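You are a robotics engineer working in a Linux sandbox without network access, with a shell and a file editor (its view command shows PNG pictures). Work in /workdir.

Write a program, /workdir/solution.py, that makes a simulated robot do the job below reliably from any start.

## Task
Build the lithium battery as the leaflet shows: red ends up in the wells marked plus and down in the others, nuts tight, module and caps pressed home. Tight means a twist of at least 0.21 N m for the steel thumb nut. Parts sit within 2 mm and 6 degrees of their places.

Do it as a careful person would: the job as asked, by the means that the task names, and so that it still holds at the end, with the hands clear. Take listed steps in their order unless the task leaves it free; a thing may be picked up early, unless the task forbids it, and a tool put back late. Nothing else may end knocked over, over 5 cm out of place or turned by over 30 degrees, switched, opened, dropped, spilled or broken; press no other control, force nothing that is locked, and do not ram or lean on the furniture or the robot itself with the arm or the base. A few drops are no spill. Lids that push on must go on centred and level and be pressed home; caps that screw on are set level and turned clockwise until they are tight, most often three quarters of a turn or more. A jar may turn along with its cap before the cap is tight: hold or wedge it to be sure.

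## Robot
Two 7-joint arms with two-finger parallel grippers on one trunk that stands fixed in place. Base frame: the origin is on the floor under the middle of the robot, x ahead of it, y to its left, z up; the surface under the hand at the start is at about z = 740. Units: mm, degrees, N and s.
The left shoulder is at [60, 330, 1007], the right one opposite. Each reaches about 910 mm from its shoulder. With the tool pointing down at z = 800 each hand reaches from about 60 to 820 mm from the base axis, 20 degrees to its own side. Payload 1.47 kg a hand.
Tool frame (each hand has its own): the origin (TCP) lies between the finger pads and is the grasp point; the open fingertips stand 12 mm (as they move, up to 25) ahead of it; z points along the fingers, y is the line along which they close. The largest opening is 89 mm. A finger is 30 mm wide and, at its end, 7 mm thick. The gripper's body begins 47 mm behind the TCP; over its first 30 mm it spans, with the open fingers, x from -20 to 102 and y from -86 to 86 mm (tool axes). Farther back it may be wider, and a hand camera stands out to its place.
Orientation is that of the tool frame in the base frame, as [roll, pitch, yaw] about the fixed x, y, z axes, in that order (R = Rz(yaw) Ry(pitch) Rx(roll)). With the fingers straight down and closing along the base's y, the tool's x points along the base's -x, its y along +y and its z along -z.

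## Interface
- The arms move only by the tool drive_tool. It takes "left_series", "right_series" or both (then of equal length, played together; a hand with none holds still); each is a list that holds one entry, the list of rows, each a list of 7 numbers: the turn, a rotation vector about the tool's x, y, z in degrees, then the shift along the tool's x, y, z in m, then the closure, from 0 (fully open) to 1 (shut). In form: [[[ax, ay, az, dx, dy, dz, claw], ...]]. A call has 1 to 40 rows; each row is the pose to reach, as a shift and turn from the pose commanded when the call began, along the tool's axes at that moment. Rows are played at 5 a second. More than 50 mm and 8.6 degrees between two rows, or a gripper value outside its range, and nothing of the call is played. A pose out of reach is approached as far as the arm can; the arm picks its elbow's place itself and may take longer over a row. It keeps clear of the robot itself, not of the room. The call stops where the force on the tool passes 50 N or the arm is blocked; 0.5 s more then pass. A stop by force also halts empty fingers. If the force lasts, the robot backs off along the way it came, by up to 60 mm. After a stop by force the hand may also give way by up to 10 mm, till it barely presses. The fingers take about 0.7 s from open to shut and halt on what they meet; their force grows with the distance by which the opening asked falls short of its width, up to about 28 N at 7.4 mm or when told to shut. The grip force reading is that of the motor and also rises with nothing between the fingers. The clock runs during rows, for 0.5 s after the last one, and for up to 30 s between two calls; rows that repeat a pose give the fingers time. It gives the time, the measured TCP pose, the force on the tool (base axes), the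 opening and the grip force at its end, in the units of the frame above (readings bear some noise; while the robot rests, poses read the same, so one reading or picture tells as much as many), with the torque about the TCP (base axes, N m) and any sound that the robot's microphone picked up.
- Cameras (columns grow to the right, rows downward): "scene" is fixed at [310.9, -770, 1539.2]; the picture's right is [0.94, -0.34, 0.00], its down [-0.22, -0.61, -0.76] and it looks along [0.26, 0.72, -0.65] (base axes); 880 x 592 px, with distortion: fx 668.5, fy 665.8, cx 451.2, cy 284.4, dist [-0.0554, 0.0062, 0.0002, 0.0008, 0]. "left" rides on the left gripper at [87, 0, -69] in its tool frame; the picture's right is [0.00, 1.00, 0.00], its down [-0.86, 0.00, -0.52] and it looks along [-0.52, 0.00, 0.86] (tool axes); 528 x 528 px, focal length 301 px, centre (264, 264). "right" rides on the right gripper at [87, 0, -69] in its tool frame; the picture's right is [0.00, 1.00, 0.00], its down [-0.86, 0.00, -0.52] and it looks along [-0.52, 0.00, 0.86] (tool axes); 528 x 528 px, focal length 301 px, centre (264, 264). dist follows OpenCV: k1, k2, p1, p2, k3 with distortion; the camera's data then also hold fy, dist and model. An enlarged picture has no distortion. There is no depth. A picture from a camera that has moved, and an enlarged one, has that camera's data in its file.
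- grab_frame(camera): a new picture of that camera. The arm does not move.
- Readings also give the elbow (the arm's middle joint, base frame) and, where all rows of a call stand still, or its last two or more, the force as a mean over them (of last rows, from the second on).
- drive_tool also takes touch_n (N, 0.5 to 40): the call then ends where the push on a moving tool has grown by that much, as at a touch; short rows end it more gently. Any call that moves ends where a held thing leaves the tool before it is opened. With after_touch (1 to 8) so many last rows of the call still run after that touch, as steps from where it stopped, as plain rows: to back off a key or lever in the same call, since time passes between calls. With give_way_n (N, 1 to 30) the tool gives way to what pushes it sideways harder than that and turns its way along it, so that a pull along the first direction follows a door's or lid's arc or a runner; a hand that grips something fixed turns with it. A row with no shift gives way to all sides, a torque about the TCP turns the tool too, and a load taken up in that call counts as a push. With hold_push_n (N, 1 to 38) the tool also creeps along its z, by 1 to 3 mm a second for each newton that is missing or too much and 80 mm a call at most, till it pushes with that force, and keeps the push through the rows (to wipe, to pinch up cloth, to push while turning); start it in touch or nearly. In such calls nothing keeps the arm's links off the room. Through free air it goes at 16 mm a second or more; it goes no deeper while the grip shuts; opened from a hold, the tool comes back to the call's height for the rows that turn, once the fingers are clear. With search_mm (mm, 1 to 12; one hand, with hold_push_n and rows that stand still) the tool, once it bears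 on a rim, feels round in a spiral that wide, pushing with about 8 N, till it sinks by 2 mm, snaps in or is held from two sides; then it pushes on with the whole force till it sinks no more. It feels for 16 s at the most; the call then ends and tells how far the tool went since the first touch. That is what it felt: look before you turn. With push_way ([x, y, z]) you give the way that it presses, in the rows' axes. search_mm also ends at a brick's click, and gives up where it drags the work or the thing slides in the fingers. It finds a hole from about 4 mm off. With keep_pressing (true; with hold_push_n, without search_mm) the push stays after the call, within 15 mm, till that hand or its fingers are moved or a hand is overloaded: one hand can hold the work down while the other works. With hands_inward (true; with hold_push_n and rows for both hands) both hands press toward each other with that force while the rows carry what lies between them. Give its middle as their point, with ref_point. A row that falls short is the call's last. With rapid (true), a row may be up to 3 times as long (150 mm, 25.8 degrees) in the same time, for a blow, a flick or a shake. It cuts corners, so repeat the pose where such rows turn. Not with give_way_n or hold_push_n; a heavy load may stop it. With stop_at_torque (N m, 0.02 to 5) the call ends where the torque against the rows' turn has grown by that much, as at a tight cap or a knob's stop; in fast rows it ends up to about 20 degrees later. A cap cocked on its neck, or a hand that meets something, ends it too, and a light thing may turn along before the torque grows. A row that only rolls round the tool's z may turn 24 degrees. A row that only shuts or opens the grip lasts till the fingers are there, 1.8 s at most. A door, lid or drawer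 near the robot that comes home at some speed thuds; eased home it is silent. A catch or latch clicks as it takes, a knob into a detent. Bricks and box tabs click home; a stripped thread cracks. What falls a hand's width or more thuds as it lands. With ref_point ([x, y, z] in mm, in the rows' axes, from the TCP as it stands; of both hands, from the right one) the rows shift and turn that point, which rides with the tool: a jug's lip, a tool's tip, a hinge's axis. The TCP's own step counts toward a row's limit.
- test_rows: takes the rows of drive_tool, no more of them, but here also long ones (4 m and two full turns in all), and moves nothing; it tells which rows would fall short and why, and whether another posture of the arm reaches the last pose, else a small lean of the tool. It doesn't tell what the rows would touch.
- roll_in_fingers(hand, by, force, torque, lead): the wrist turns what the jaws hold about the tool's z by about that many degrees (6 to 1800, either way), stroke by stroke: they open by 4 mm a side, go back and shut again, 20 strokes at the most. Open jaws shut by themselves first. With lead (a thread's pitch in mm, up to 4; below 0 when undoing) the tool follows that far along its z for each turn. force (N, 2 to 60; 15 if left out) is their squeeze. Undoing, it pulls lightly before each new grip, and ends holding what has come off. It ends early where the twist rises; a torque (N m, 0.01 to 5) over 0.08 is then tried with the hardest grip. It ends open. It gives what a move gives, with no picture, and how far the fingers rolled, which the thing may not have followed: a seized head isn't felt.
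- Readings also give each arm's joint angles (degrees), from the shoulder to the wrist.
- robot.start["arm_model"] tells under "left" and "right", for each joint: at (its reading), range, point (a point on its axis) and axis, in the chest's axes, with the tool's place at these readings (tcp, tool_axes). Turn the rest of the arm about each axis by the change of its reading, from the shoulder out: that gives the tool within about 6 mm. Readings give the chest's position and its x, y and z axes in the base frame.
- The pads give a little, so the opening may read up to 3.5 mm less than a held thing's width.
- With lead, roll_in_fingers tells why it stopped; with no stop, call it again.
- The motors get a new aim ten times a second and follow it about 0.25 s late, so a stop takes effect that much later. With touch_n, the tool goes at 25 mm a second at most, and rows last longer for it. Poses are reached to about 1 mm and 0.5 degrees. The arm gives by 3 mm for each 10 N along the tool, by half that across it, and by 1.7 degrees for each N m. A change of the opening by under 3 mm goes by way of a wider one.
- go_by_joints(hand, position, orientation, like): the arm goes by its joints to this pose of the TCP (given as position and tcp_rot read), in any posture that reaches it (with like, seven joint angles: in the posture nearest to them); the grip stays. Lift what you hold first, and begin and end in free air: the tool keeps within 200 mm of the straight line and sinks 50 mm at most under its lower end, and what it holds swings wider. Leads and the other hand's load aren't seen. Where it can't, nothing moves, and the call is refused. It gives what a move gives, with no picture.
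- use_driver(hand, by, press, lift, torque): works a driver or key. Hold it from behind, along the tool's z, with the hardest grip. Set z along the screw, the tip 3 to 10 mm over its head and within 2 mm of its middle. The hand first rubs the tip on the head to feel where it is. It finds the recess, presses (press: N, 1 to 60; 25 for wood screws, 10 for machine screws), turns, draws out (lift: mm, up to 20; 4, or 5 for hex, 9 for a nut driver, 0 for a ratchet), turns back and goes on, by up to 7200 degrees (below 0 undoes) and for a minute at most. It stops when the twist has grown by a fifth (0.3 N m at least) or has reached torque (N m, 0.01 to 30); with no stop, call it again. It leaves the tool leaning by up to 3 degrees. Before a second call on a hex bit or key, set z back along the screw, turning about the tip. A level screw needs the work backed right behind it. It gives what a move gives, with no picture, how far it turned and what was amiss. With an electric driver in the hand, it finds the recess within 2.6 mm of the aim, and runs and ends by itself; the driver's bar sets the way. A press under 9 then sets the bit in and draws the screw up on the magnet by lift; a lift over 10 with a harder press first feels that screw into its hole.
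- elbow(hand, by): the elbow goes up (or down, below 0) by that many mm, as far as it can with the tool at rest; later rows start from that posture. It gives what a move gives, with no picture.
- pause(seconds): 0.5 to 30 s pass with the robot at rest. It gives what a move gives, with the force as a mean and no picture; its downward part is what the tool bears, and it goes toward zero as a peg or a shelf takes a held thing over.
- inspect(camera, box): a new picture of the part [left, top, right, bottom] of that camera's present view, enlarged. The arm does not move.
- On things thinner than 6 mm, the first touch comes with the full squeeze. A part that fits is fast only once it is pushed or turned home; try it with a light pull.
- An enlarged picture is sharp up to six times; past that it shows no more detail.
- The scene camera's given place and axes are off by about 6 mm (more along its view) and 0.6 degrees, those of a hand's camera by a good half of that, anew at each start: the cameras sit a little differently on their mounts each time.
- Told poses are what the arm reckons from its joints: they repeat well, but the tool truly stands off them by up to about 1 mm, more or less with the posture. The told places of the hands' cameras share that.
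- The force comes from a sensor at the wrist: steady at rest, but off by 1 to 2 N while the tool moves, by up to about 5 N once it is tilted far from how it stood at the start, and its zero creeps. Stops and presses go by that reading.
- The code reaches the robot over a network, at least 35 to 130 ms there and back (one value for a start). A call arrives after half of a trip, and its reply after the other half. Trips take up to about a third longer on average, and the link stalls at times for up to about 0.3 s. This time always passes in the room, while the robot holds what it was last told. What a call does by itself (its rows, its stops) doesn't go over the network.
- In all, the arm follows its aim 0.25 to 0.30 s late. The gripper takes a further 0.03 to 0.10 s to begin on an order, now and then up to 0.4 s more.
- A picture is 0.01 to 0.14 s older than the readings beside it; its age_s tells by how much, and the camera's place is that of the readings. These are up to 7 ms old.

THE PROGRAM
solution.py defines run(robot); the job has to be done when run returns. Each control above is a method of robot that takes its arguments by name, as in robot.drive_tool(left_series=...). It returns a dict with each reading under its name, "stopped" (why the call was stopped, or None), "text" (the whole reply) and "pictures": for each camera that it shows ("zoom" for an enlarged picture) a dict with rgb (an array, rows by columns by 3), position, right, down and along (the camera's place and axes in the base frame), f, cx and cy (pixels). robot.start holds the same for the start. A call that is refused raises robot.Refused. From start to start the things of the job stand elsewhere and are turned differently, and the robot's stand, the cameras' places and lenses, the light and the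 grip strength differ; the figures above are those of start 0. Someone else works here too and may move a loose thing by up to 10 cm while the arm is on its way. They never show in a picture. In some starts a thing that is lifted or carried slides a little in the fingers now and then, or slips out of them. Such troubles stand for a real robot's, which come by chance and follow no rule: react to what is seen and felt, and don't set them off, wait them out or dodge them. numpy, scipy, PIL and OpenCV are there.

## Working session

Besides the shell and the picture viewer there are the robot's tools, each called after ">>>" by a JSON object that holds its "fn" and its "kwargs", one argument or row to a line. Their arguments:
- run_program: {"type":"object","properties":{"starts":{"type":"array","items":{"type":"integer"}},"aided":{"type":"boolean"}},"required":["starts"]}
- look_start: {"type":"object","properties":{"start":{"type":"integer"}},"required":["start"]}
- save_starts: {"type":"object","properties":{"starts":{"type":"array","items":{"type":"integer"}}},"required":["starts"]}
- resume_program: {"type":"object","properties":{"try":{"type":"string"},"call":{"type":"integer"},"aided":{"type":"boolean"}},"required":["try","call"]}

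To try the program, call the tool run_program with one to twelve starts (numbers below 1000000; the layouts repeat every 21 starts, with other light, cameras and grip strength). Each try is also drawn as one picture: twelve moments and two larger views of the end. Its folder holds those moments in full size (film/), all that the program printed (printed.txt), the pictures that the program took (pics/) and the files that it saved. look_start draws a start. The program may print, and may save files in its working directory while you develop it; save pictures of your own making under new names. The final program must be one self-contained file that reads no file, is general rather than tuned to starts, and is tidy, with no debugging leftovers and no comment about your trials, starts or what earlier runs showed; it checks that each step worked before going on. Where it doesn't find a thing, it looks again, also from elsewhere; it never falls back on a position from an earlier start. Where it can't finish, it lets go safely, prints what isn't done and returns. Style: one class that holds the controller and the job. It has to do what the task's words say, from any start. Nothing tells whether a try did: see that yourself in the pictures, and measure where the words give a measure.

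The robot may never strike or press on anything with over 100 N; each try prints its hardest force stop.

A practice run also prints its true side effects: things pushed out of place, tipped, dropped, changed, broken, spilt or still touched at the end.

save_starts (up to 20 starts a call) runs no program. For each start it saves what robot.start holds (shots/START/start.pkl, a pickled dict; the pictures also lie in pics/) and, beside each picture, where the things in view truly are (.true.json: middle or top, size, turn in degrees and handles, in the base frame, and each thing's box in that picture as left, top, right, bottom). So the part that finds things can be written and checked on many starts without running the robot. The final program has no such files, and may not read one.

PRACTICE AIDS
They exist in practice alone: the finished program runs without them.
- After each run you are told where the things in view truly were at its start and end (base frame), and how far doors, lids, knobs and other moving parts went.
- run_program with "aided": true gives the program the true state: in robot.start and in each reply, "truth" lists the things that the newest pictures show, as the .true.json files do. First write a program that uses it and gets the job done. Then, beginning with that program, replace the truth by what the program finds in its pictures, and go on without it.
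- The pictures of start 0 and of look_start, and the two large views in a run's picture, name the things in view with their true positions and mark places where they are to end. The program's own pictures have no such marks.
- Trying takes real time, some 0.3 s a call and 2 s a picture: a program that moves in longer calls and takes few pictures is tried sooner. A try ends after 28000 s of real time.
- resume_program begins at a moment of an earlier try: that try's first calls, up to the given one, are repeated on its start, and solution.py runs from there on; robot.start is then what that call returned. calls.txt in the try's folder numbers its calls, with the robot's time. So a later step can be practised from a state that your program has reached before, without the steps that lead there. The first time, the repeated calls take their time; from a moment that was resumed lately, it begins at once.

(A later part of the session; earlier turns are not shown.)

```bash
cd /workdir; for s in 148 153 156 158 159 163; do echo "=== $s"; grep -n -B6 "TROUBLE" runs/026_start$s/trace.txt | grep -v follow | cut -c1-200; grep -n "^PLAN" runs/026_start$s/trace.txt | wc -l; done
```

```text
=== 148
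192-  #267 t372 r drive3 [375.1 248.4 853.8] g42.0 F[-0.2 -0.5 -0.1] Mz0.01   
194-  #270 t375 r drive9 [375.2 248.8 819.7] g42.0 F[-0.4 -0.5  0.3] Mz0.00 {'touch_n': 4}  
195-  #271 t377 r drive1 [375.  248.9 820.1] g31.9 F[-1.5 -0.9  0.7] Mz0.01   
196-  #272 t378 r drive2 [409.7 248.3 855.9] g31.9 F[ 0.  -0.7 -1.4] Mz0.03   
197-  #273 t380 r drive2 [409.8 248.  929.4] g31.9 F[-0.3 -0.3 -1. ] Mz0.01   
198:  #274 go_by_joints TROUBLE the cell slipped out of the fingers :: heard: thud
19
=== 153
201-  #279 t404 l go_by [457.  317.4 953.7] g42.1 F[-0.2  0.1  0.2] Mz-0.01   
203-  #283 t407 l drive3 [457.  316.7 844. ] g42.1 F[0.1 0.  0.4] Mz-0.01   
205-  #286 t410 l drive9 [456.9 317.1 808.4] g42.1 F[0.  0.2 0.1] Mz-0.01 {'touch_n': 4}  
206-  #287 t411 l drive1 [457.1 317.2 808.7] g32.1 F[-0.4  0.5  0.4] Mz-0.01   
207:  #288 drive_tool TROUBLE the cell slipped out of the fingers :: 
--
384-  #535 t754 l drive3 [502.2 390.6 808.9] g42.4 F[-0.1 -0.3  0.4] Mz0.00   
386-  #538 t758 l drive9 [502.7 390.8 771.1] g42.4 F[ 0.  -0.3  0.6] Mz0.00 {'touch_n': 4}  
387-  #539 t760 l drive1 [502.8 390.8 771.3] g32.1 F[-0.1 -0.4  0.6] Mz0.00   
388-  #540 t761 l drive2 [503.4 390.3 821.1] g26.5 F[ 0.  -0.4  0. ] Mz-0.01   
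389:  #541 go_by_joints TROUBLE the cell slipped out of the fingers :: 
--
421-  #633 t912 l drive3 [501.7 371.5 809.3] g42.4 F[ 0.4 -0.4  0.2] Mz0.02   
423-  #636 t916 l drive9 [501.8 371.7 771.6] g42.4 F[ 0.1 -0.2  0.2] Mz0.00 {'touch_n': 4}  
424-  #637 t918 l drive1 [501.8 371.6 771.5] g32.1 F[ 0.4 -0.1  0.4] Mz-0.01   
425-  #638 t919 l drive3 [500.8 371.5 868.5] g32.1 F[ 0.1 -0.2 -1.3] Mz0.00   
426:  #639 go_by_joints TROUBLE go_by_joints was refused: it found no way there; nothing moved :: 
20
=== 156
145-  #212 t308 r drive3 [547.1 161.5 853.6] g42.0 F[-0.3  0.  -0.2] Mz0.00   
147-  #215 t311 r drive10 [547.1 162.1 811.2] g42.0 F[-0.3  0.2  0.3] Mz0.00 {'touch_n': 4}  
148-  #216 t312 r drive1 [547.1 162.1 811.5] g31.7 F[-0.3  0.1  0.4] Mz0.00   
149-  #217 t314 r drive3 [547.3 162.3 922. ] g31.7 F[-0.3  0.7 -1.1] Mz0.01   
150:  #218 go_by_joints TROUBLE the cell slipped out of the fingers :: heard: thud
--
189-  #283 t407 r drive2 [569.1 131.7 856.1] g42.5 F[-0.5  0.1 -0.4] Mz0.00   
191-  #286 t411 r drive11 [569.  131.8 812.1] g42.5 F[-0.4  0.2 -0.1] Mz0.00 {'touch_n': 4}  
192-  #287 t412 r drive1 [568.5 131.9 812.3] g31.9 F[-0.1  0.8  0.1] Mz0.01   
193-  #288 t414 r drive3 [568.7 132.2 922.7] g31.9 F[-0.2  0.4 -0.5] Mz0.00   
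194:  #289 go_by_joints TROUBLE the cell slipped out of the fingers :: 
--
315-  #449 t604 l drive3 [383.4 305.2 854.6] g42.0 F[0.1 0.1 0.3] Mz-0.01   
317-  #452 t607 l drive9 [382.7 305.6 819.4] g42.0 F[ 0.  -0.1 -0.2] Mz0.00 {'touch_n': 4}  
318-  #453 t608 l drive1 [382.7 305.6 819.4] g31.9 F[ 0.   0.  -0.1] Mz0.00   
319-  #454 t610 l drive2 [419.9 305.6 855.1] g31.9 F[-0.1 -0.2 -1.8] Mz0.00   
320-  #455 t611 l drive2 [420.3 305.4 905.4] g31.9 F[-0.3 -0.4 -1.6] Mz-0.01   
321:  #456 go_by_joints TROUBLE the cell slipped out of the fingers :: heard: thud, thud
16
=== 158
325-  #424 t545 l go_by [320.9 263.8 960.8] g42.5 F[ 0.   0.7 -0.6] Mz-0.01   
327-  #428 t548 l drive3 [318.4 264.8 845.1] g42.5 F[ 0.   0.6 -0.9] Mz0.00   
329-  #431 t551 l drive8 [319.  264.7 815.7] g42.5 F[ 0.1  0.7 -0.4] Mz-0.01 {'touch_n': 4}  
330-  #432 t552 l drive1 [319.  264.7 815.8] g31.9 F[-0.1  0.5 -0.1] Mz-0.01   
331:  #433 drive_tool TROUBLE the cell slipped out of the fingers :: 
12
=== 159
253-  #339 t441 l drive3 [489.9 284.7 854.3] g42.1 F[ 0.3  0.8 -0.4] Mz0.00   
255-  #342 t444 l drive9 [489.7 284.7 819.3] g42.1 F[ 0.   1.3 -0.4] Mz0.01 {'touch_n': 4}  
256-  #343 t445 l drive1 [489.5 284.7 819.4] g32.0 F[-0.1  1.3  0. ] Mz0.00   
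257-  #344 t447 l drive3 [489.2 284.7 917.1] g32.0 F[ 0.3  1.9 -2.1] Mz0.01   
258:  #345 go_by_joints TROUBLE the cell slipped out of the fingers :: heard: thud
--
303-  #414 t547 l go_by [671.7 416.5 954.2] g42.1 F[ 0.   1.7 -0.6] Mz-0.01   
305-  #418 t550 l drive3 [671.5 416.3 842.8] g42.1 F[-0.2  1.6  0.4] Mz-0.01   
307-  #421 t553 l drive9 [671.1 416.2 807.7] g42.1 F[ 0.6  1.2 -0.2] Mz-0.01 {'touch_n': 4}  
308-  #422 t554 l drive1 [671.1 416.2 807.5] g32.0 F[ 0.3  1.2 -0.6] Mz-0.02   
309:  #423 drive_tool TROUBLE the cell slipped out of the fingers :: 
17
=== 163
37-  #83 t160 r drive3 [596.6 154.  845.6] g42.6 F[-0.2 -0.1 -0.9] Mz-0.01   
39-  #86 t165 r drive11 [596.7 153.7 800.5] g42.6 F[ 0.   0.  -0.3] Mz-0.01 {'touch_n': 4}  
40-  #87 t166 r drive1 [596.7 153.7 800.5] g31.9 F[-0.2  0.1 -0.3] Mz-0.01   
41-  #88 t168 r drive4 [595.8 153.4 920.8] g31.9 F[ 0.1 -0.2 -2.1] Mz-0.01   
42:  #89 go_by_joints TROUBLE the cell slipped out of the fingers :: 
12
```

```bash
cd /workdir; for d in runs/02[3456]_*; do awk -v d=$d '/^PLAN/{plan=$0} /TROUBLE.*slipped/{print d, "|", substr(plan,1,110); print "     ", substr(prev,1,60), "=>", substr($0,1,100); want=1} /^  #/{prev=$0} want && /search (cell|nut|module|red|black|lid|divider).*q0/{print "        found:", substr($0,1,150); want=0}' $d/trace.txt 2>/dev/null; done | cut -c1-190
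```

```text
runs/023_start2 | PLAN black cap right final=True cost0.6 [ 625. -201.  761.]->[340.   4. 775.] lean 0/0 w19.7 grip[ 0. -0. 22.]
        #203 t322 r drive4 [ 624.6 -202.   917.7] g20.2 F[-0.2 -0. =>   #204 go_by_joints TROUBLE the black cap slipped out of the fingers :: heard: thud
        found:     search black cap v[208, 209, 210] 5.9s: [490.  235.1 755.9] [-63.8  79.   57.4] q0.73 n62
runs/025_start129 | PLAN cell left final=True cost0.4 [381. 160. 786.]->[ 519. -138.  795.] lean 0/0 w32 grip[-0.  -0.  25.5] 3.4s
        #221 t526 l drive4 [380.4 163.  945.8] g32.0 F[ 0.4 -0.2 - =>   #222 go_by_joints TROUBLE the cell slipped out of the fingers :: heard: thud
        found:     search cell v[226, 227, 228] 16.4s: [413.  144.5 767.2] [ 68.8  69.6 -68.8] q0.88 n599
runs/025_start129 | PLAN cell left final=False cost15.7 [414. 145. 767.]->[ 265. -489.  775.] lean 22/68 w32 grip[ 1.4 -0.  18.5] 
        #434 t924 l drive1 [414.8 139.4 785. ] g31.6 F[ 0.5  0.6 - =>   #435 drive_tool TROUBLE the cell slipped out of the fingers :: 
        found:     search cell v[439, 440, 441] 20.2s: [408.2 146.6 767.2] [ 79.4  62.1 -79.4] q0.80 n430
runs/025_start129 | PLAN nut left final=False cost11.1 [522. 412. 753.]->[ 385. -429.  751.] lean 37/52 w27.2 grip[-5.2 -0.  25.5]
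        #764 t1639 l drive1 [535.8 397.  770.2] g27.2 F[ 0.2  1.   =>   #765 drive_tool TROUBLE the nut slipped out of the fingers :: 
        found:     search nut v[769, 770, 771] 27.0s: [487.  106.7 868.5] [ 0.  -0.  10.5] q0.63 n258
runs/025_start129 | PLAN nut right final=False cost11.6 [ 385. -429.  753.]->[429. 411. 751.] lean 37/52 w27.2 grip[-5.2 -0.  25.5
        #888 t1939 r go_by [433.8 394.1 915.4] g26.8 F[-1.  -0.3 - =>   #891 drive_tool TROUBLE the nut slipped out of the fingers :: 
        found:     search nut v[896, 897, 898] 27.6s: [315.4 170.2 759.8] [ 23.2  41.3 -60.7] q0.67 n246
runs/025_start131 | PLAN cell left final=True cost3.2 [547. 222. 786.]->[618. -60. 795.] lean 0/0 w32 grip[-0.  -0.  25.5] 5.3s
        #166 t330 l drive4 [546.2 222.6 945.9] g32.0 F[-0.2  0.2 - =>   #167 go_by_joints TROUBLE the cell slipped out of the fingers :: 
runs/025_start131 | PLAN cell left final=True cost4.5 [481. 286. 786.]->[551. -19. 795.] lean 0/0 w32 grip[-10.   -0.   33.5] 1.7s
        #343 t637 l drive1 [490.6 281.8 819.6] g31.6 F[ 1.4 -0.6   =>   #344 drive_tool TROUBLE the cell slipped out of the fingers :: 
        found:     search cell v[348, 349, 350] 28.7s: [476.  244.1 774.7] [-69.1  70.3  68.2] q0.87 n325
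runs/025_start134 | PLAN cell left final=True cost3.9 [381. 288. 786.]->[452. -18. 795.] lean 0/0 w32 grip[-10.   -0.   33.5] 2.7s
        #298 t602 l drive1 [390.8 286.1 819.5] g31.9 F[ 0.8 -0.9 - =>   #299 drive_tool TROUBLE the cell slipped out of the fingers :: heard: thud
        found:     search cell v[303, 304, 305] 18.4s: [379.8 287.1 785.8] [   0. -180.   -0.] q0.82 n220
runs/025_start137 | PLAN cell left final=True cost3.1 [570. 356. 775.]->[617. -19. 795.] lean 0/0 w32 grip[ 0.  -0.  25.5] 5.7s
        #141 t386 l drive1 [570.5 355.5 800.9] g32.0 F[0.3 0.1 0.  =>   #142 drive_tool TROUBLE the cell slipped out of the fingers :: heard: thud
        found:     search cell v[146, 147, 148] 13.1s: [614.5 379.1 756.1] [-22.2  88.   22.2] q0.86 n378
runs/025_start137 | PLAN cell right final=True cost4.6 [317. 258. 775.]->[552. -58. 795.] lean 0/0 w32 grip[10.  -0.  33.5] 1.8s
        #366 t760 r drive1 [320.3 248.4 809. ] g32.0 F[ 0.2 -0.2 - =>   #367 drive_tool TROUBLE the cell slipped out of the fingers :: 
        found:     search cell v[533, 534, 535] 24.1s: [ 634.2 -366.8  767.2] [ 127.2    0.1 -127.2] q0.56 n189
runs/025_start140 | PLAN cell left final=True cost3.9 [484. 356. 775.]->[452.  23. 795.] lean 0/0 w32 grip[-10.   -0.   33.5] 2.0s
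        #260 t532 l drive4 [494.  355.9 953.9] g31.4 F[ 0.3 -0.1 - =>   #261 go_by_joints TROUBLE the cell slipped out of the fingers :: 
        found:     search cell v[265, 266, 267] 16.9s: [439.2 356.8 756.2] [-126.8    1.   126.8] q0.89 n417
runs/025_start140 | PLAN cell left final=True cost3.9 [380. 288. 786.]->[453. -17. 795.] lean 0/0 w32 grip[-10.   -0.   33.5] 2.1s
        #345 t692 l drive4 [389.3 284.2 953.1] g31.4 F[ 0.2  0.1 - =>   #346 go_by_joints TROUBLE the cell slipped out of the fingers :: 
        found:     search cell v[350, 351, 352] 21.5s: [431.7 463.8 757.7] [ 123.8    5.  -127. ] q0.97 n145; [464.9 419.5 756.1] [ 125.8    3.2 -125.8] q0.97 n136
runs/025_start140 | PLAN divider left final=True cost1.5 [ 421. -238.  784.]->[485. -37. 799.] lean 0/0 w2 grip[ 0.  -0.  37.4] 0.
        #570 t1139 l drive1 [ 419.4 -236.8  821.2] g1.9 F[ 0.9 -0. =>   #571 drive_tool TROUBLE the divider slipped out of the fingers :: 
        found:     search divider v[575, 576, 577] 7.4s: [ 421.8 -238.   784. ] [ 0.  -0.  89.9] q0.48 n421
runs/026_start148 | PLAN cell right final=True cost4.4 [373. 258. 786.]->[552.  20. 795.] lean 0/0 w32 grip[10.  -0.  33.5] 2.4s
        #273 t380 r drive2 [409.8 248.  929.4] g31.9 F[-0.3 -0.3 - =>   #274 go_by_joints TROUBLE the cell slipped out of the fingers :: heard: thud
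        found:     search cell* v[279, 280, 281] 18.6s: [552.5 128.2 767.6] t88 q0.87 n504*
runs/026_start153 | PLAN cell left final=True cost4.6 [448. 314. 775.]->[502. -29. 795.] lean 0/0 w32 grip[-10.   -0.   33.5] 2.2s
        #287 t411 l drive1 [457.1 317.2 808.7] g32.1 F[-0.4  0.5   =>   #288 drive_tool TROUBLE the cell slipped out of the fingers :: 
        found:     search cell* v[294, 295, 296] 15.5s: [443.6 316.3 775.3] t0 q0.89 n332*
runs/026_start153 | PLAN cell left final=False cost15.4 [504. 420. 756.]->[317. 180. 786.] lean 30/60 w32 grip[17.7 -0.  27.5] 4.2
        #540 t761 l drive2 [503.4 390.3 821.1] g26.5 F[ 0.  -0.4   =>   #541 go_by_joints TROUBLE the cell slipped out of the fingers :: 
        found:     search cell* v[588, 589, 590] 23.8s: [501.7 400.5 756.1] t90 q0.91 n416
runs/026_start156 | PLAN cell right final=True cost4.1 [546. 163. 786.]->[ 618. -138.  795.] lean 0/0 w32 grip[-0.  -0.  25.5] 3.3
        #217 t314 r drive3 [547.3 162.3 922. ] g31.7 F[-0.3  0.7 - =>   #218 go_by_joints TROUBLE the cell slipped out of the fingers :: heard: thud
        found:     search cell* v[223, 224, 225] 18.7s: [567.3 133.1 785.8] t180 q0.78 n527
runs/026_start156 | PLAN cell right final=True cost1.0 [567. 133. 787.]->[ 618. -137.  795.] lean 1/0 w32 grip[-0.  -0.  25.5] 3.2
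        #288 t414 r drive3 [568.7 132.2 922.7] g31.9 F[-0.2  0.4 - =>   #289 go_by_joints TROUBLE the cell slipped out of the fingers :: 
        found:     search cell* v[294, 295, 296] 15.8s: [579.9 226.1 768.3] t95 q0.84 n382*
runs/026_start156 | PLAN cell left final=True cost3.9 [373. 305. 786.]->[552. -58. 795.] lean 0/0 w32 grip[-10.   -0.   33.5] 1.1s
        #455 t611 l drive2 [420.3 305.4 905.4] g31.9 F[-0.3 -0.4 - =>   #456 go_by_joints TROUBLE the cell slipped out of the fingers :: heard: thud, thud
        found:     search cell v[597, 600] 0.2s: [634.6 411.6 755.6] t90 q0.92 n151
runs/026_start158 | PLAN cell left final=True cost5.0 [320. 256. 775.]->[ 554. -139.  795.] lean 8/8 w32 grip[-13.2  -0.   39.2] 0
        #432 t552 l drive1 [319.  264.7 815.8] g31.9 F[-0.1  0.5 - =>   #433 drive_tool TROUBLE the cell slipped out of the fingers :: 
        found:     search cell* v[472, 473, 474] 21.7s: [631.4 287.8 779.9] t99 q0.56 n504*
runs/026_start159 | PLAN cell left final=True cost4.6 [482. 287. 786.]->[553. -98. 795.] lean 0/0 w32 grip[-10.   -0.   33.5] 1.1s
        #344 t447 l drive3 [489.2 284.7 917.1] g32.0 F[ 0.3  1.9 - =>   #345 go_by_joints TROUBLE the cell slipped out of the fingers :: heard: thud
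        found:     search cell* v[350, 351, 352] 15.8s: [511.2 300.4 767.8] t86 q0.94 n465*
runs/026_start159 | PLAN cell left final=True cost3.8 [663. 412. 774.]->[550. -99. 795.] lean 0/0 w32 grip[-10.   -0.   33.5] 1.1s
        #422 t554 l drive1 [671.1 416.2 807.5] g32.0 F[ 0.3  1.2 - =>   #423 drive_tool TROUBLE the cell slipped out of the fingers :: 
        found:     search cell* v[428, 429, 430] 19.9s: [665.  412.4 774.8] t180 q0.78 n368
runs/026_start163 | PLAN cell right final=True cost0.7 [595. 156. 775.]->[517.  63. 795.] lean 8/8 w32 grip[-2.3 -0.  25.2] 6.0s
        #88 t168 r drive4 [595.8 153.4 920.8] g31.9 F[ 0.1 -0.2 -2 =>   #89 go_by_joints TROUBLE the cell slipped out of the fingers :: 
        found:     search cell* v[94, 95, 96] 23.0s: [640.1  39.3 756.1] t90 q0.78 n522
```

View /workdir/runs/026_start158/film.png

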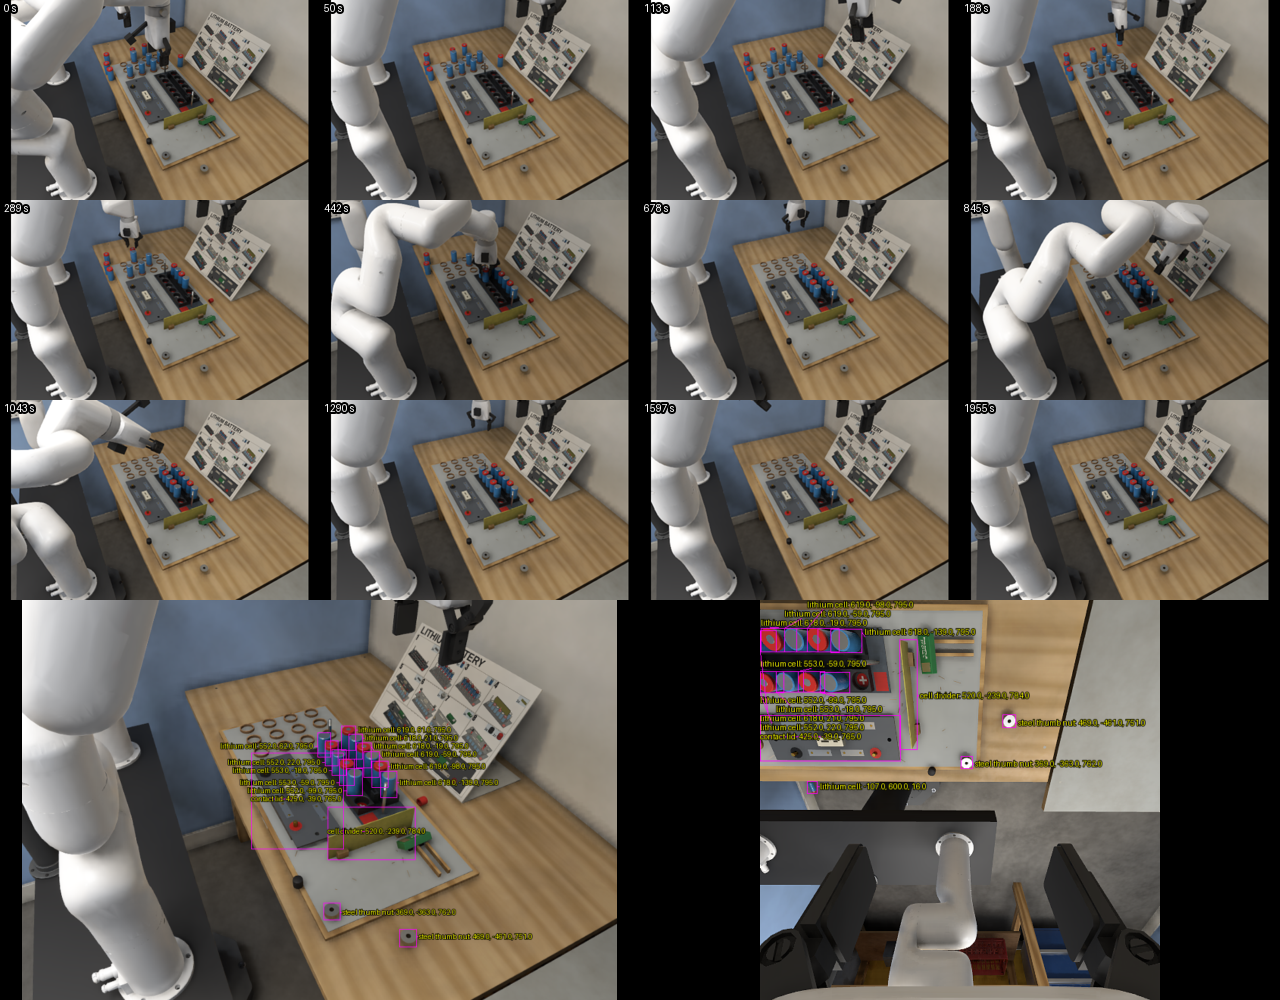

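```bash
cd /workdir; for d in runs/02[1-6]_*; do awk -v d=$d '/^PLAN/{plan=$0} /^==/{st=$0} /follow .* False/ && !seen[$2]++ {print d, "|", substr(st,1,40), "|", substr(plan,1,70), "|", substr($0,5,110)}' $d/trace.txt 2>/dev/null; done | grep -v "026.*holder False" | cut -c6-250; echo; grep -h "follow holder True" runs/02[56]*/trace.txt | sed 's/.* d\[\([^]]*\)\].*/\1/' | awk '{d=sqrt($1*$1+$2*$2); if(d>4) print d}' | sort -n | tail -5; sed -n 430,436p runs/026_start158/calls.txt | cut -c1-300; grep -A4 "#433 " runs/026_start158/trace.txt | cut -c1-200
```

```text
021_start0 | == bring cell call 152 t220 done 9 | PLAN cell left final=True cost3.7 [316. 301. 775.]->[618. -98. 795.] l | follow cell False q0.68 n94 d[0. 0. 0.] r[0. 0. 0.] at [618.1 -97.5 920. ] v[163, 164]
021_start1 | == bring cell call 60 t67 done 1 | PLAN cell right final=True cost0.2 [675. -42. 786.]->[618.  60. 795.]  | follow cell False q0.65 n70 d[0. 0. 0.] r[0. 0. 0.] at [618.1  60.4 920. ] v[72, 73]
021_start1 | == bring divider call 373 t650 done 24 | PLAN divider right final=True cost1.5 [ 519. -241.  784.]->[584. -39.  | follow divider False q0.66 n74 d[0. 0. 0.] r[0. 0. 0.] at [584.3 -39.3 917.9] v[386, 387]
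021_start1 | == recover call 428 t720 done 24 | PLAN divider right final=True cost1.5 [ 519. -241.  784.]->[584. -39.  | follow nut False q0.50 n312 d[0. 0. 0.] r[0. 0. 0.] at [415.8 221.2 763.6] v[431, 432, 433]
021_start10 | == bring divider call 350 t439 done 24 | PLAN divider right final=True cost1.5 [ 518. -289.  784.]->[585. -90.  | follow divider False q0.67 n78 d[0. 0. 0.] r[0. 0. 0.] at [585.2 -89.5 917.2] v[363, 364]
021_start12 | == bring cell call 150 t204 done 9 | PLAN cell left final=True cost3.5 [673. 319. 786.]->[618. -98. 795.] l | follow cell False q0.66 n96 d[0. 0. 0.] r[0. 0. 0.] at [618.8 -95.9 919.9] v[161, 162]
021_start12 | == bring nut call 469 t730 done 28 | PLAN nut left final=False cost8.9 [488. 228. 764.]->[ 441. -144.  762. | follow nut False q0.45 n106 d[0. 0. 0.] r[0. 0. 0.] at [488.2 228.2 763.6] v[480, 481]
021_start16 | == recover call 369 t574 done 25 | PLAN lid right final=True cost0.6 [326. -40. 751.]->[486. -40. 822.] l | follow lid False q0.10 n2372 d[0. 0. 0.] r[0. 0. 0.] at [325.9 -39.1 750.8] v[374, 375, 376]
021_start16 | == run_down  call 460 t738 done 27 | PLAN nut right final=True cost2.9 [ 291. -417.  751.]->[483.  99. 846. | follow holder False q0.48 n643 d[0. 0. 0.] r[0. 0. 0.] at [485.4 -39.2 751. ] v[517, 518, 521]
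021_start19 | == bring cell call 106 t156 done 5 | PLAN cell right final=True cost1.4 [760.  36. 775.]->[669. -19. 795.]  | follow nut False q0.21 n22 d[0. 0. 0.] r[0. 0. 0.] at [728.4 -50.1 764.5] v[109, 110]
021_start2 | == bring cell call 60 t70 done 1 | PLAN cell left final=True cost3.7 [649. 123. 775.]->[569.  11. 795.] l | follow cell False q0.62 n89 d[0. 0. 0.] r[0. 0. 0.] at [569.   11.9 827.2] v[77, 78]
021_start2 | == recover call 161 t245 done 9 | PLAN cell left final=True cost3.7 [301. 245. 786.]->[ 569. -148.  795. | follow nut False q0.46 n268 d[0. 0. 0.] r[0. 0. 0.] at [ 426.3 -449.9  764.5] v[165, 166, 167]
021_start2 | == recover call 453 t730 done 25 | PLAN lid right final=True cost0.3 [374. -90. 751.]->[535. -90. 822.] l | follow lid False q0.13 n2398 d[0. 0. 0.] r[0. 0. 0.] at [374.5 -89.5 750.6] v[457, 458, 459]
021_start2 | == recover call 710 t1348 done 28 | PLAN nut right final=True cost0.0 [ 646. -479.  751.]->[ 535. -225.  8 | follow holder False q0.30 n246 d[0. 0. 0.] r[0. 0. 0.] at [535.3 -88.1 751. ] v[806, 807]
021_start4 | == bring cell call 106 t156 done 5 | PLAN cell left final=True cost3.4 [701. 368. 775.]->[667. -19. 795.] l | follow cell False q0.70 n84 d[0. 0. 0.] r[0. 0. 0.] at [667.1 -19.4 919.9] v[117, 118]
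021_start6 | == bring cell call 373 t557 done 23 | PLAN cell left final=False cost20.2 [674. 112. 756.]->[492. 362. 756.] | follow cell False q0.64 n57 d[0. 0. 0.] r[0. 0. 0.] at [492.9 361.8 901.2] v[392]
021_start6 | == bring divider call 441 t726 done 24 | PLAN divider right final=True cost0.8 [ 471. -287.  784.]->[536. -88.  | follow divider False q0.64 n38 d[0. 0. 0.] r[0. 0. 0.] at [536.  -88.2 918.2] v[453, 454]
021_start9 | == bring cell call 157 t262 done 9 | PLAN cell left final=True cost3.6 [587. 365. 775.]->[619. -99. 795.] l | follow cell False q0.67 n98 d[0. 0. 0.] r[0. 0. 0.] at [619.3 -97.9 920.2] v[168, 169]
021_start9 | == recover call 400 t708 done 24 | PLAN divider right final=True cost1.5 [ 518. -239.  812.]->[585. -38.  | follow divider False q0.06 n74 d[0. 0. 0.] r[0. 0. 0.] at [585.7 -38.1 917.7] v[449, 450]
023_start0 | == bring red cap call 248 t403 done 5 | PLAN red cap right final=True cost0.3 [ 699. -424.  750.]->[462.  51.  | follow red cap False q0.38 n36 d[0. 0. 0.] r[0. 0. 0.] at [462.3  51.9 775.5] v[329, 330]
023_start12 | == bring red cap call 219 t321 done 5 | PLAN red cap right final=True cost0.8 [ 377. -304.  761.]->[ 394. -140 | follow red cap False q0.49 n38 d[0. 0. 0.] r[0. 0. 0.] at [ 393.8 -139.6  775.6] v[250, 251]
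023_start13 | == bring module call 156 t247 done 3 | PLAN module right final=True cost1.9 [ 570. -291.  767.]->[525.   8. 7 | follow module False q0.66 n110 d[0. 0. 0.] r[0. 0. 0.] at [525.8   8.3 903.4] v[199, 200]
023_start14 | == bring nut call 175 t316 done 1 | PLAN nut left final=False cost42.1 [591. -79. 751.]->[ 310. -430.  751 | follow nut False q0.46 n57 d[0. 0. 0.] r[0. 0. 0.] at [ 310.1 -429.4  896.2] v[192]
023_start17 | == bring nut call 75 t134 done 0 | PLAN nut right final=False cost4.7 [ 495. -433.  751.]->[600. -11. 762 | follow nut False q0.07 n58 d[0. 0. 0.] r[0. 0. 0.] at [ 495.3 -432.8  751. ] v[95]
023_start17 | == bring red cap call 350 t544 done 5 | PLAN red cap right final=True cost0.3 [ 738. -269.  761.]->[ 480. -140 | follow red cap False q0.47 n40 d[0. 0. 0.] r[0. 0. 0.] at [ 480.6 -139.7  775.5] v[381, 382]
023_start2 | == recover call 204 t324 done 4 | PLAN black cap right final=True cost0.6 [ 625. -201.  761.]->[340.   4 | follow black cap False q0.33 n40 d[0. 0. 0.] r[0. 0. 0.] at [341.6   5.2 775.5] v[236, 237]
023_start3 | == bring nut call 72 t133 done 0 | PLAN nut right final=True cost0.9 [ 612. -102.  753.]->[487.  98. 847. | follow nut False q0.09 n58 d[0. 0. 0.] r[0. 0. 0.] at [ 611.5 -102.1  752.7] v[92]
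025_start126 | == bring cell call 271 t564 done 15 | PLAN cell left final=False cost13.9 [538. 373. 756.]->[665. 412. 775.] | follow cell False q0.01 n83 d[0. 0. 0.] r[0. 0. 0.] at [538.9 372.8 756.1] v[281]
025_start126 | == bring divider call 577 t1311 done 24 | PLAN divider right final=True cost1.5 [ 520. -240.  784.]->[586. -37.  | follow divider False q0.59 n74 d[0. 0. 0.] r[0. 0. 0.] at [585.8 -40.7 842.9] v[596, 597]
025_start129 | == recover call 222 t528 done 11 | PLAN cell left final=True cost0.4 [381. 160. 786.]->[ 519. -138.  795. | follow cell False q0.16 n157 d[0. 0. 0.] r[0. 0. 0.] at [ 517.3 -139.3  795. ] v[254, 255]
025_start129 | == bring divider call 554 t1204 done 24 | PLAN divider right final=True cost0.9 [ 419. -238.  784.]->[485. -40.  | follow divider False q0.32 n76 d[0. 0. 0.] r[0. 0. 0.] at [484.5 -39.4 917.8] v[568, 569]
025_start129 | == bring nut call 606 t1275 done 26 | PLAN nut right final=True cost0.9 [ 611. -102.  751.]->[484.  98. 847. | follow nut False q0.07 n60 d[0. 0. 0.] r[0. 0. 0.] at [ 611.  -102.2  751. ] v[626]
025_start131 | == recover call 167 t332 done 7 | PLAN cell left final=True cost3.2 [547. 222. 786.]->[618. -60. 795.] l | follow cell False q0.09 n158 d[0. 0. 0.] r[0. 0. 0.] at [618.4 -58.9 795. ] v[200, 201]
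025_start133 | == recover call 294 t565 done 17 | PLAN cell left final=True cost4.3 [712. 174. 786.]->[651. -68. 795.] l | follow cell False q0.17 n166 d[0. 0. 0.] r[0. 0. 0.] at [652.5 -68.2 795. ] v[331, 332]
025_start133 | == bring nut call 492 t858 done 26 | PLAN nut right final=False cost9.6 [ 774. -290.  762.]->[554. 362. 751 | follow nut False q0.60 n24 d[0. 0. 0.] r[0. 0. 0.] at [553.5 361.8 895.1] v[519]
025_start134 | == bring black cap call 804 t1575 done 3 | PLAN black cap right final=True cost1.1 [ 246. -341.  761.]->[453.  59 | follow black cap False q0.58 n32 d[0. 0. 0.] r[0. 0. 0.] at [452.9  58.5 870.8] v[828, 829]
025_start140 | == recover call 261 t533 done 15 | PLAN cell left final=True cost3.9 [484. 356. 775.]->[452.  23. 795.] l | follow cell False q0.10 n150 d[0. 0. 0.] r[0. 0. 0.] at [453.   22.4 795.1] v[294, 295]
025_start140 | == recover call 571 t1141 done 24 | PLAN divider left final=True cost3.0 [ 422. -238.  784.]->[485. -37. 7 | follow divider False q0.50 n60 d[0. 0. 0.] r[0. 0. 0.] at [485.  -37.7 843.2] v[620, 621]
025_start140 | == recover call 694 t1315 done 25 | PLAN lid left final=True cost0.8 [325. -38. 751.]->[486. -37. 822.] le | follow lid False q0.42 n313 d[0. 0. 0.] r[0. 0. 0.] at [485.8 -36.7 822. ] v[732, 733]
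025_start143 | == bring cell call 198 t471 done 7 | PLAN cell right final=True cost1.7 [648. 160. 786.]->[719. -60. 795.]  | follow cell False q0.64 n117 d[0. 0. 0.] r[0. 0. 0.] at [718.8 -59.9 919.8] v[211, 212]
025_start143 | == bring divider call 438 t885 done 24 | PLAN divider right final=True cost0.8 [ 622. -240.  784.]->[686. -40.  | follow divider False q0.60 n38 d[0. 0. 0.] r[0. 0. 0.] at [686.3 -39.4 918.1] v[452, 453]
025_start144 | == bring cell call 366 t775 done 23 | PLAN cell left final=False cost13.3 [649. 462. 756.]->[364. 281. 786.] | follow cell False q0.64 n41 d[0. 0. 0.] r[0. 0. 0.] at [364.7 281.1 919.7] v[405]
025_start144 | == bring divider call 433 t951 done 24 | PLAN divider right final=True cost1.5 [ 519. -189.  784.]->[586.  11.  | follow divider False q0.59 n32 d[0. 0. 0.] r[0. 0. 0.] at [586.2  11.  918. ] v[448, 449]
025_start146 | == bring divider call 374 t751 done 24 | PLAN divider left final=True cost1.6 [ 569. -140.  784.]->[636.  60. 7 | follow divider False q0.62 n42 d[0. 0. 0.] r[0. 0. 0.] at [635.3  60.2 918. ] v[388, 389]
026_start148 | == recover call 274 t382 done 15 MB283 | PLAN cell right final=True cost4.4 [373. 258. 786.]->[552.  20. 795.]  | follow cell False q0.13 n114 d[0. 0. 0.] r[0. 0. 0.] at [553.5  20.5 795. ] v[323, 324]
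026_start148 | == bring lid call 550 t767 done 25 MB375 | PLAN lid right final=True cost0.3 [425. -40. 751.]->[586. -40. 822.] l | follow lid False q0.12 n282 d[0. 0. 0.] r[0. 0. 0.] at [425.3 -39.4 750.7] v[558]
026_start152 | == recover call 587 t768 done 25 MB281 | PLAN lid right final=True cost0.3 [426. -39. 751.]->[586. -39. 822.] l | follow leaflet False q0.37 n218 d[0. 0. 0.] r[0. 0. 0.] at [779.9 -22.3 741. ] v[590, 591, 592]
026_start153 | == recover call 288 t413 done 15 MB280 | PLAN cell left final=True cost4.6 [448. 314. 775.]->[502. -29. 795.] l | follow cell False q0.06 n146 d[0. 0. 0.] r[0. 0. 0.] at [503.9 -29.4 795. ] v[334, 335]
026_start156 | == recover call 218 t316 done 11 MB278 | PLAN cell right final=True cost4.1 [546. 163. 786.]->[ 618. -138.  795 | follow cell False q0.14 n170 d[0. 0. 0.] r[0. 0. 0.] at [ 618.1 -138.4  794.9] v[271, 272]
026_start158 | == recover call 433 t554 done 23 MB279 | PLAN cell left final=True cost5.0 [320. 256. 775.]->[ 554. -139.  795. | follow cell False q0.07 n152 d[0. 0. 0.] r[0. 0. 0.] at [ 553.1 -139.2  795. ] v[553, 554]
026_start159 | == recover call 345 t449 done 21 MB275 | PLAN cell left final=True cost4.6 [482. 287. 786.]->[553. -98. 795.] l | follow cell False q0.09 n160 d[0. 0. 0.] r[0. 0. 0.] at [550.6 -99.2 795.1] v[390, 391]
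026_start163 | == recover call 89 t170 done 1 MB286 | PLAN cell right final=True cost0.7 [595. 156. 775.]->[517.  63. 795.]  | follow cell False q0.07 n148 d[0. 0. 0.] r[0. 0. 0.] at [516.8  62.  795. ] v[138, 139]

430 548.7 s inspect
431 550.9 s drive_tool
432 552.5 s drive_tool
433 554.0 s drive_tool
434 555.0 s drive_tool
435 556.0 s drive_tool
436 557.5 s drive_tool
  #433 drive_tool TROUBLE the cell slipped out of the fingers :: 
!! RECOVER the cell slipped out of the fingers
== recover call 433 t554 done 23 MB279
  #434 t555 l drive1 [412.8 264.9 870.7] g12.1 F[ 0.2  0.9 -0.8] Mz-0.01   heard: thud
  #435 t556 l drive2 [412.7 264.6 915.7] g12.1 F[ 0.3  0.8 -0.9] Mz0.00   
```

```bash
cd /workdir; grep -h "LOAD" runs/026*/trace.txt | grep -v divider | sed 's/.*LOAD \([a-z ]*\) q\[\([^]]*\)\] d\[\([^]]*\)\].*/\1|\2|\3/' | awk -F'|' '{split($3,d," "); split($2,q," "); m=sqrt(d[1]^2+d[2]^2+d[3]^2); n++; if(m>1.5||q[1]<0.7) print} END{print n}' | head -50; grep -h "follow cell" runs/026*/trace.txt | grep -c False; grep -h "MB" runs/026*/trace.txt | sed 's/.*MB *//' | sort -n | tail -1
```

```text
lid|0.61 0.85 0.4 |-0.3  0.3 -3.8
cell|0.7  0.8  0.23| 1.2  1.1 -3.8
cell|0.86 0.54 0.23|1.3 1.6 0.2
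cell|0.93 0.98 0.82|-0.3 -0.8 -1.4
cell|0.89 0.96 0.82|-0.1 -0.8 -1.3
cell|0.64 0.82 0.74| 0.2 -0.4 -4. 
cell|0.9  0.92 0.89|-0.2 -1.  -1.8
cell|0.67 0.5  0.48|0. 0. 0.
cell|0.51 0.81 0.76| 0.4 -0.5 -4. 
cell|0.86 0.78 0.46| 0.1 -0.7 -1.5
lid|0.5  0.86 0.92|-0.9  0.  -7.2
355
24
1674
```

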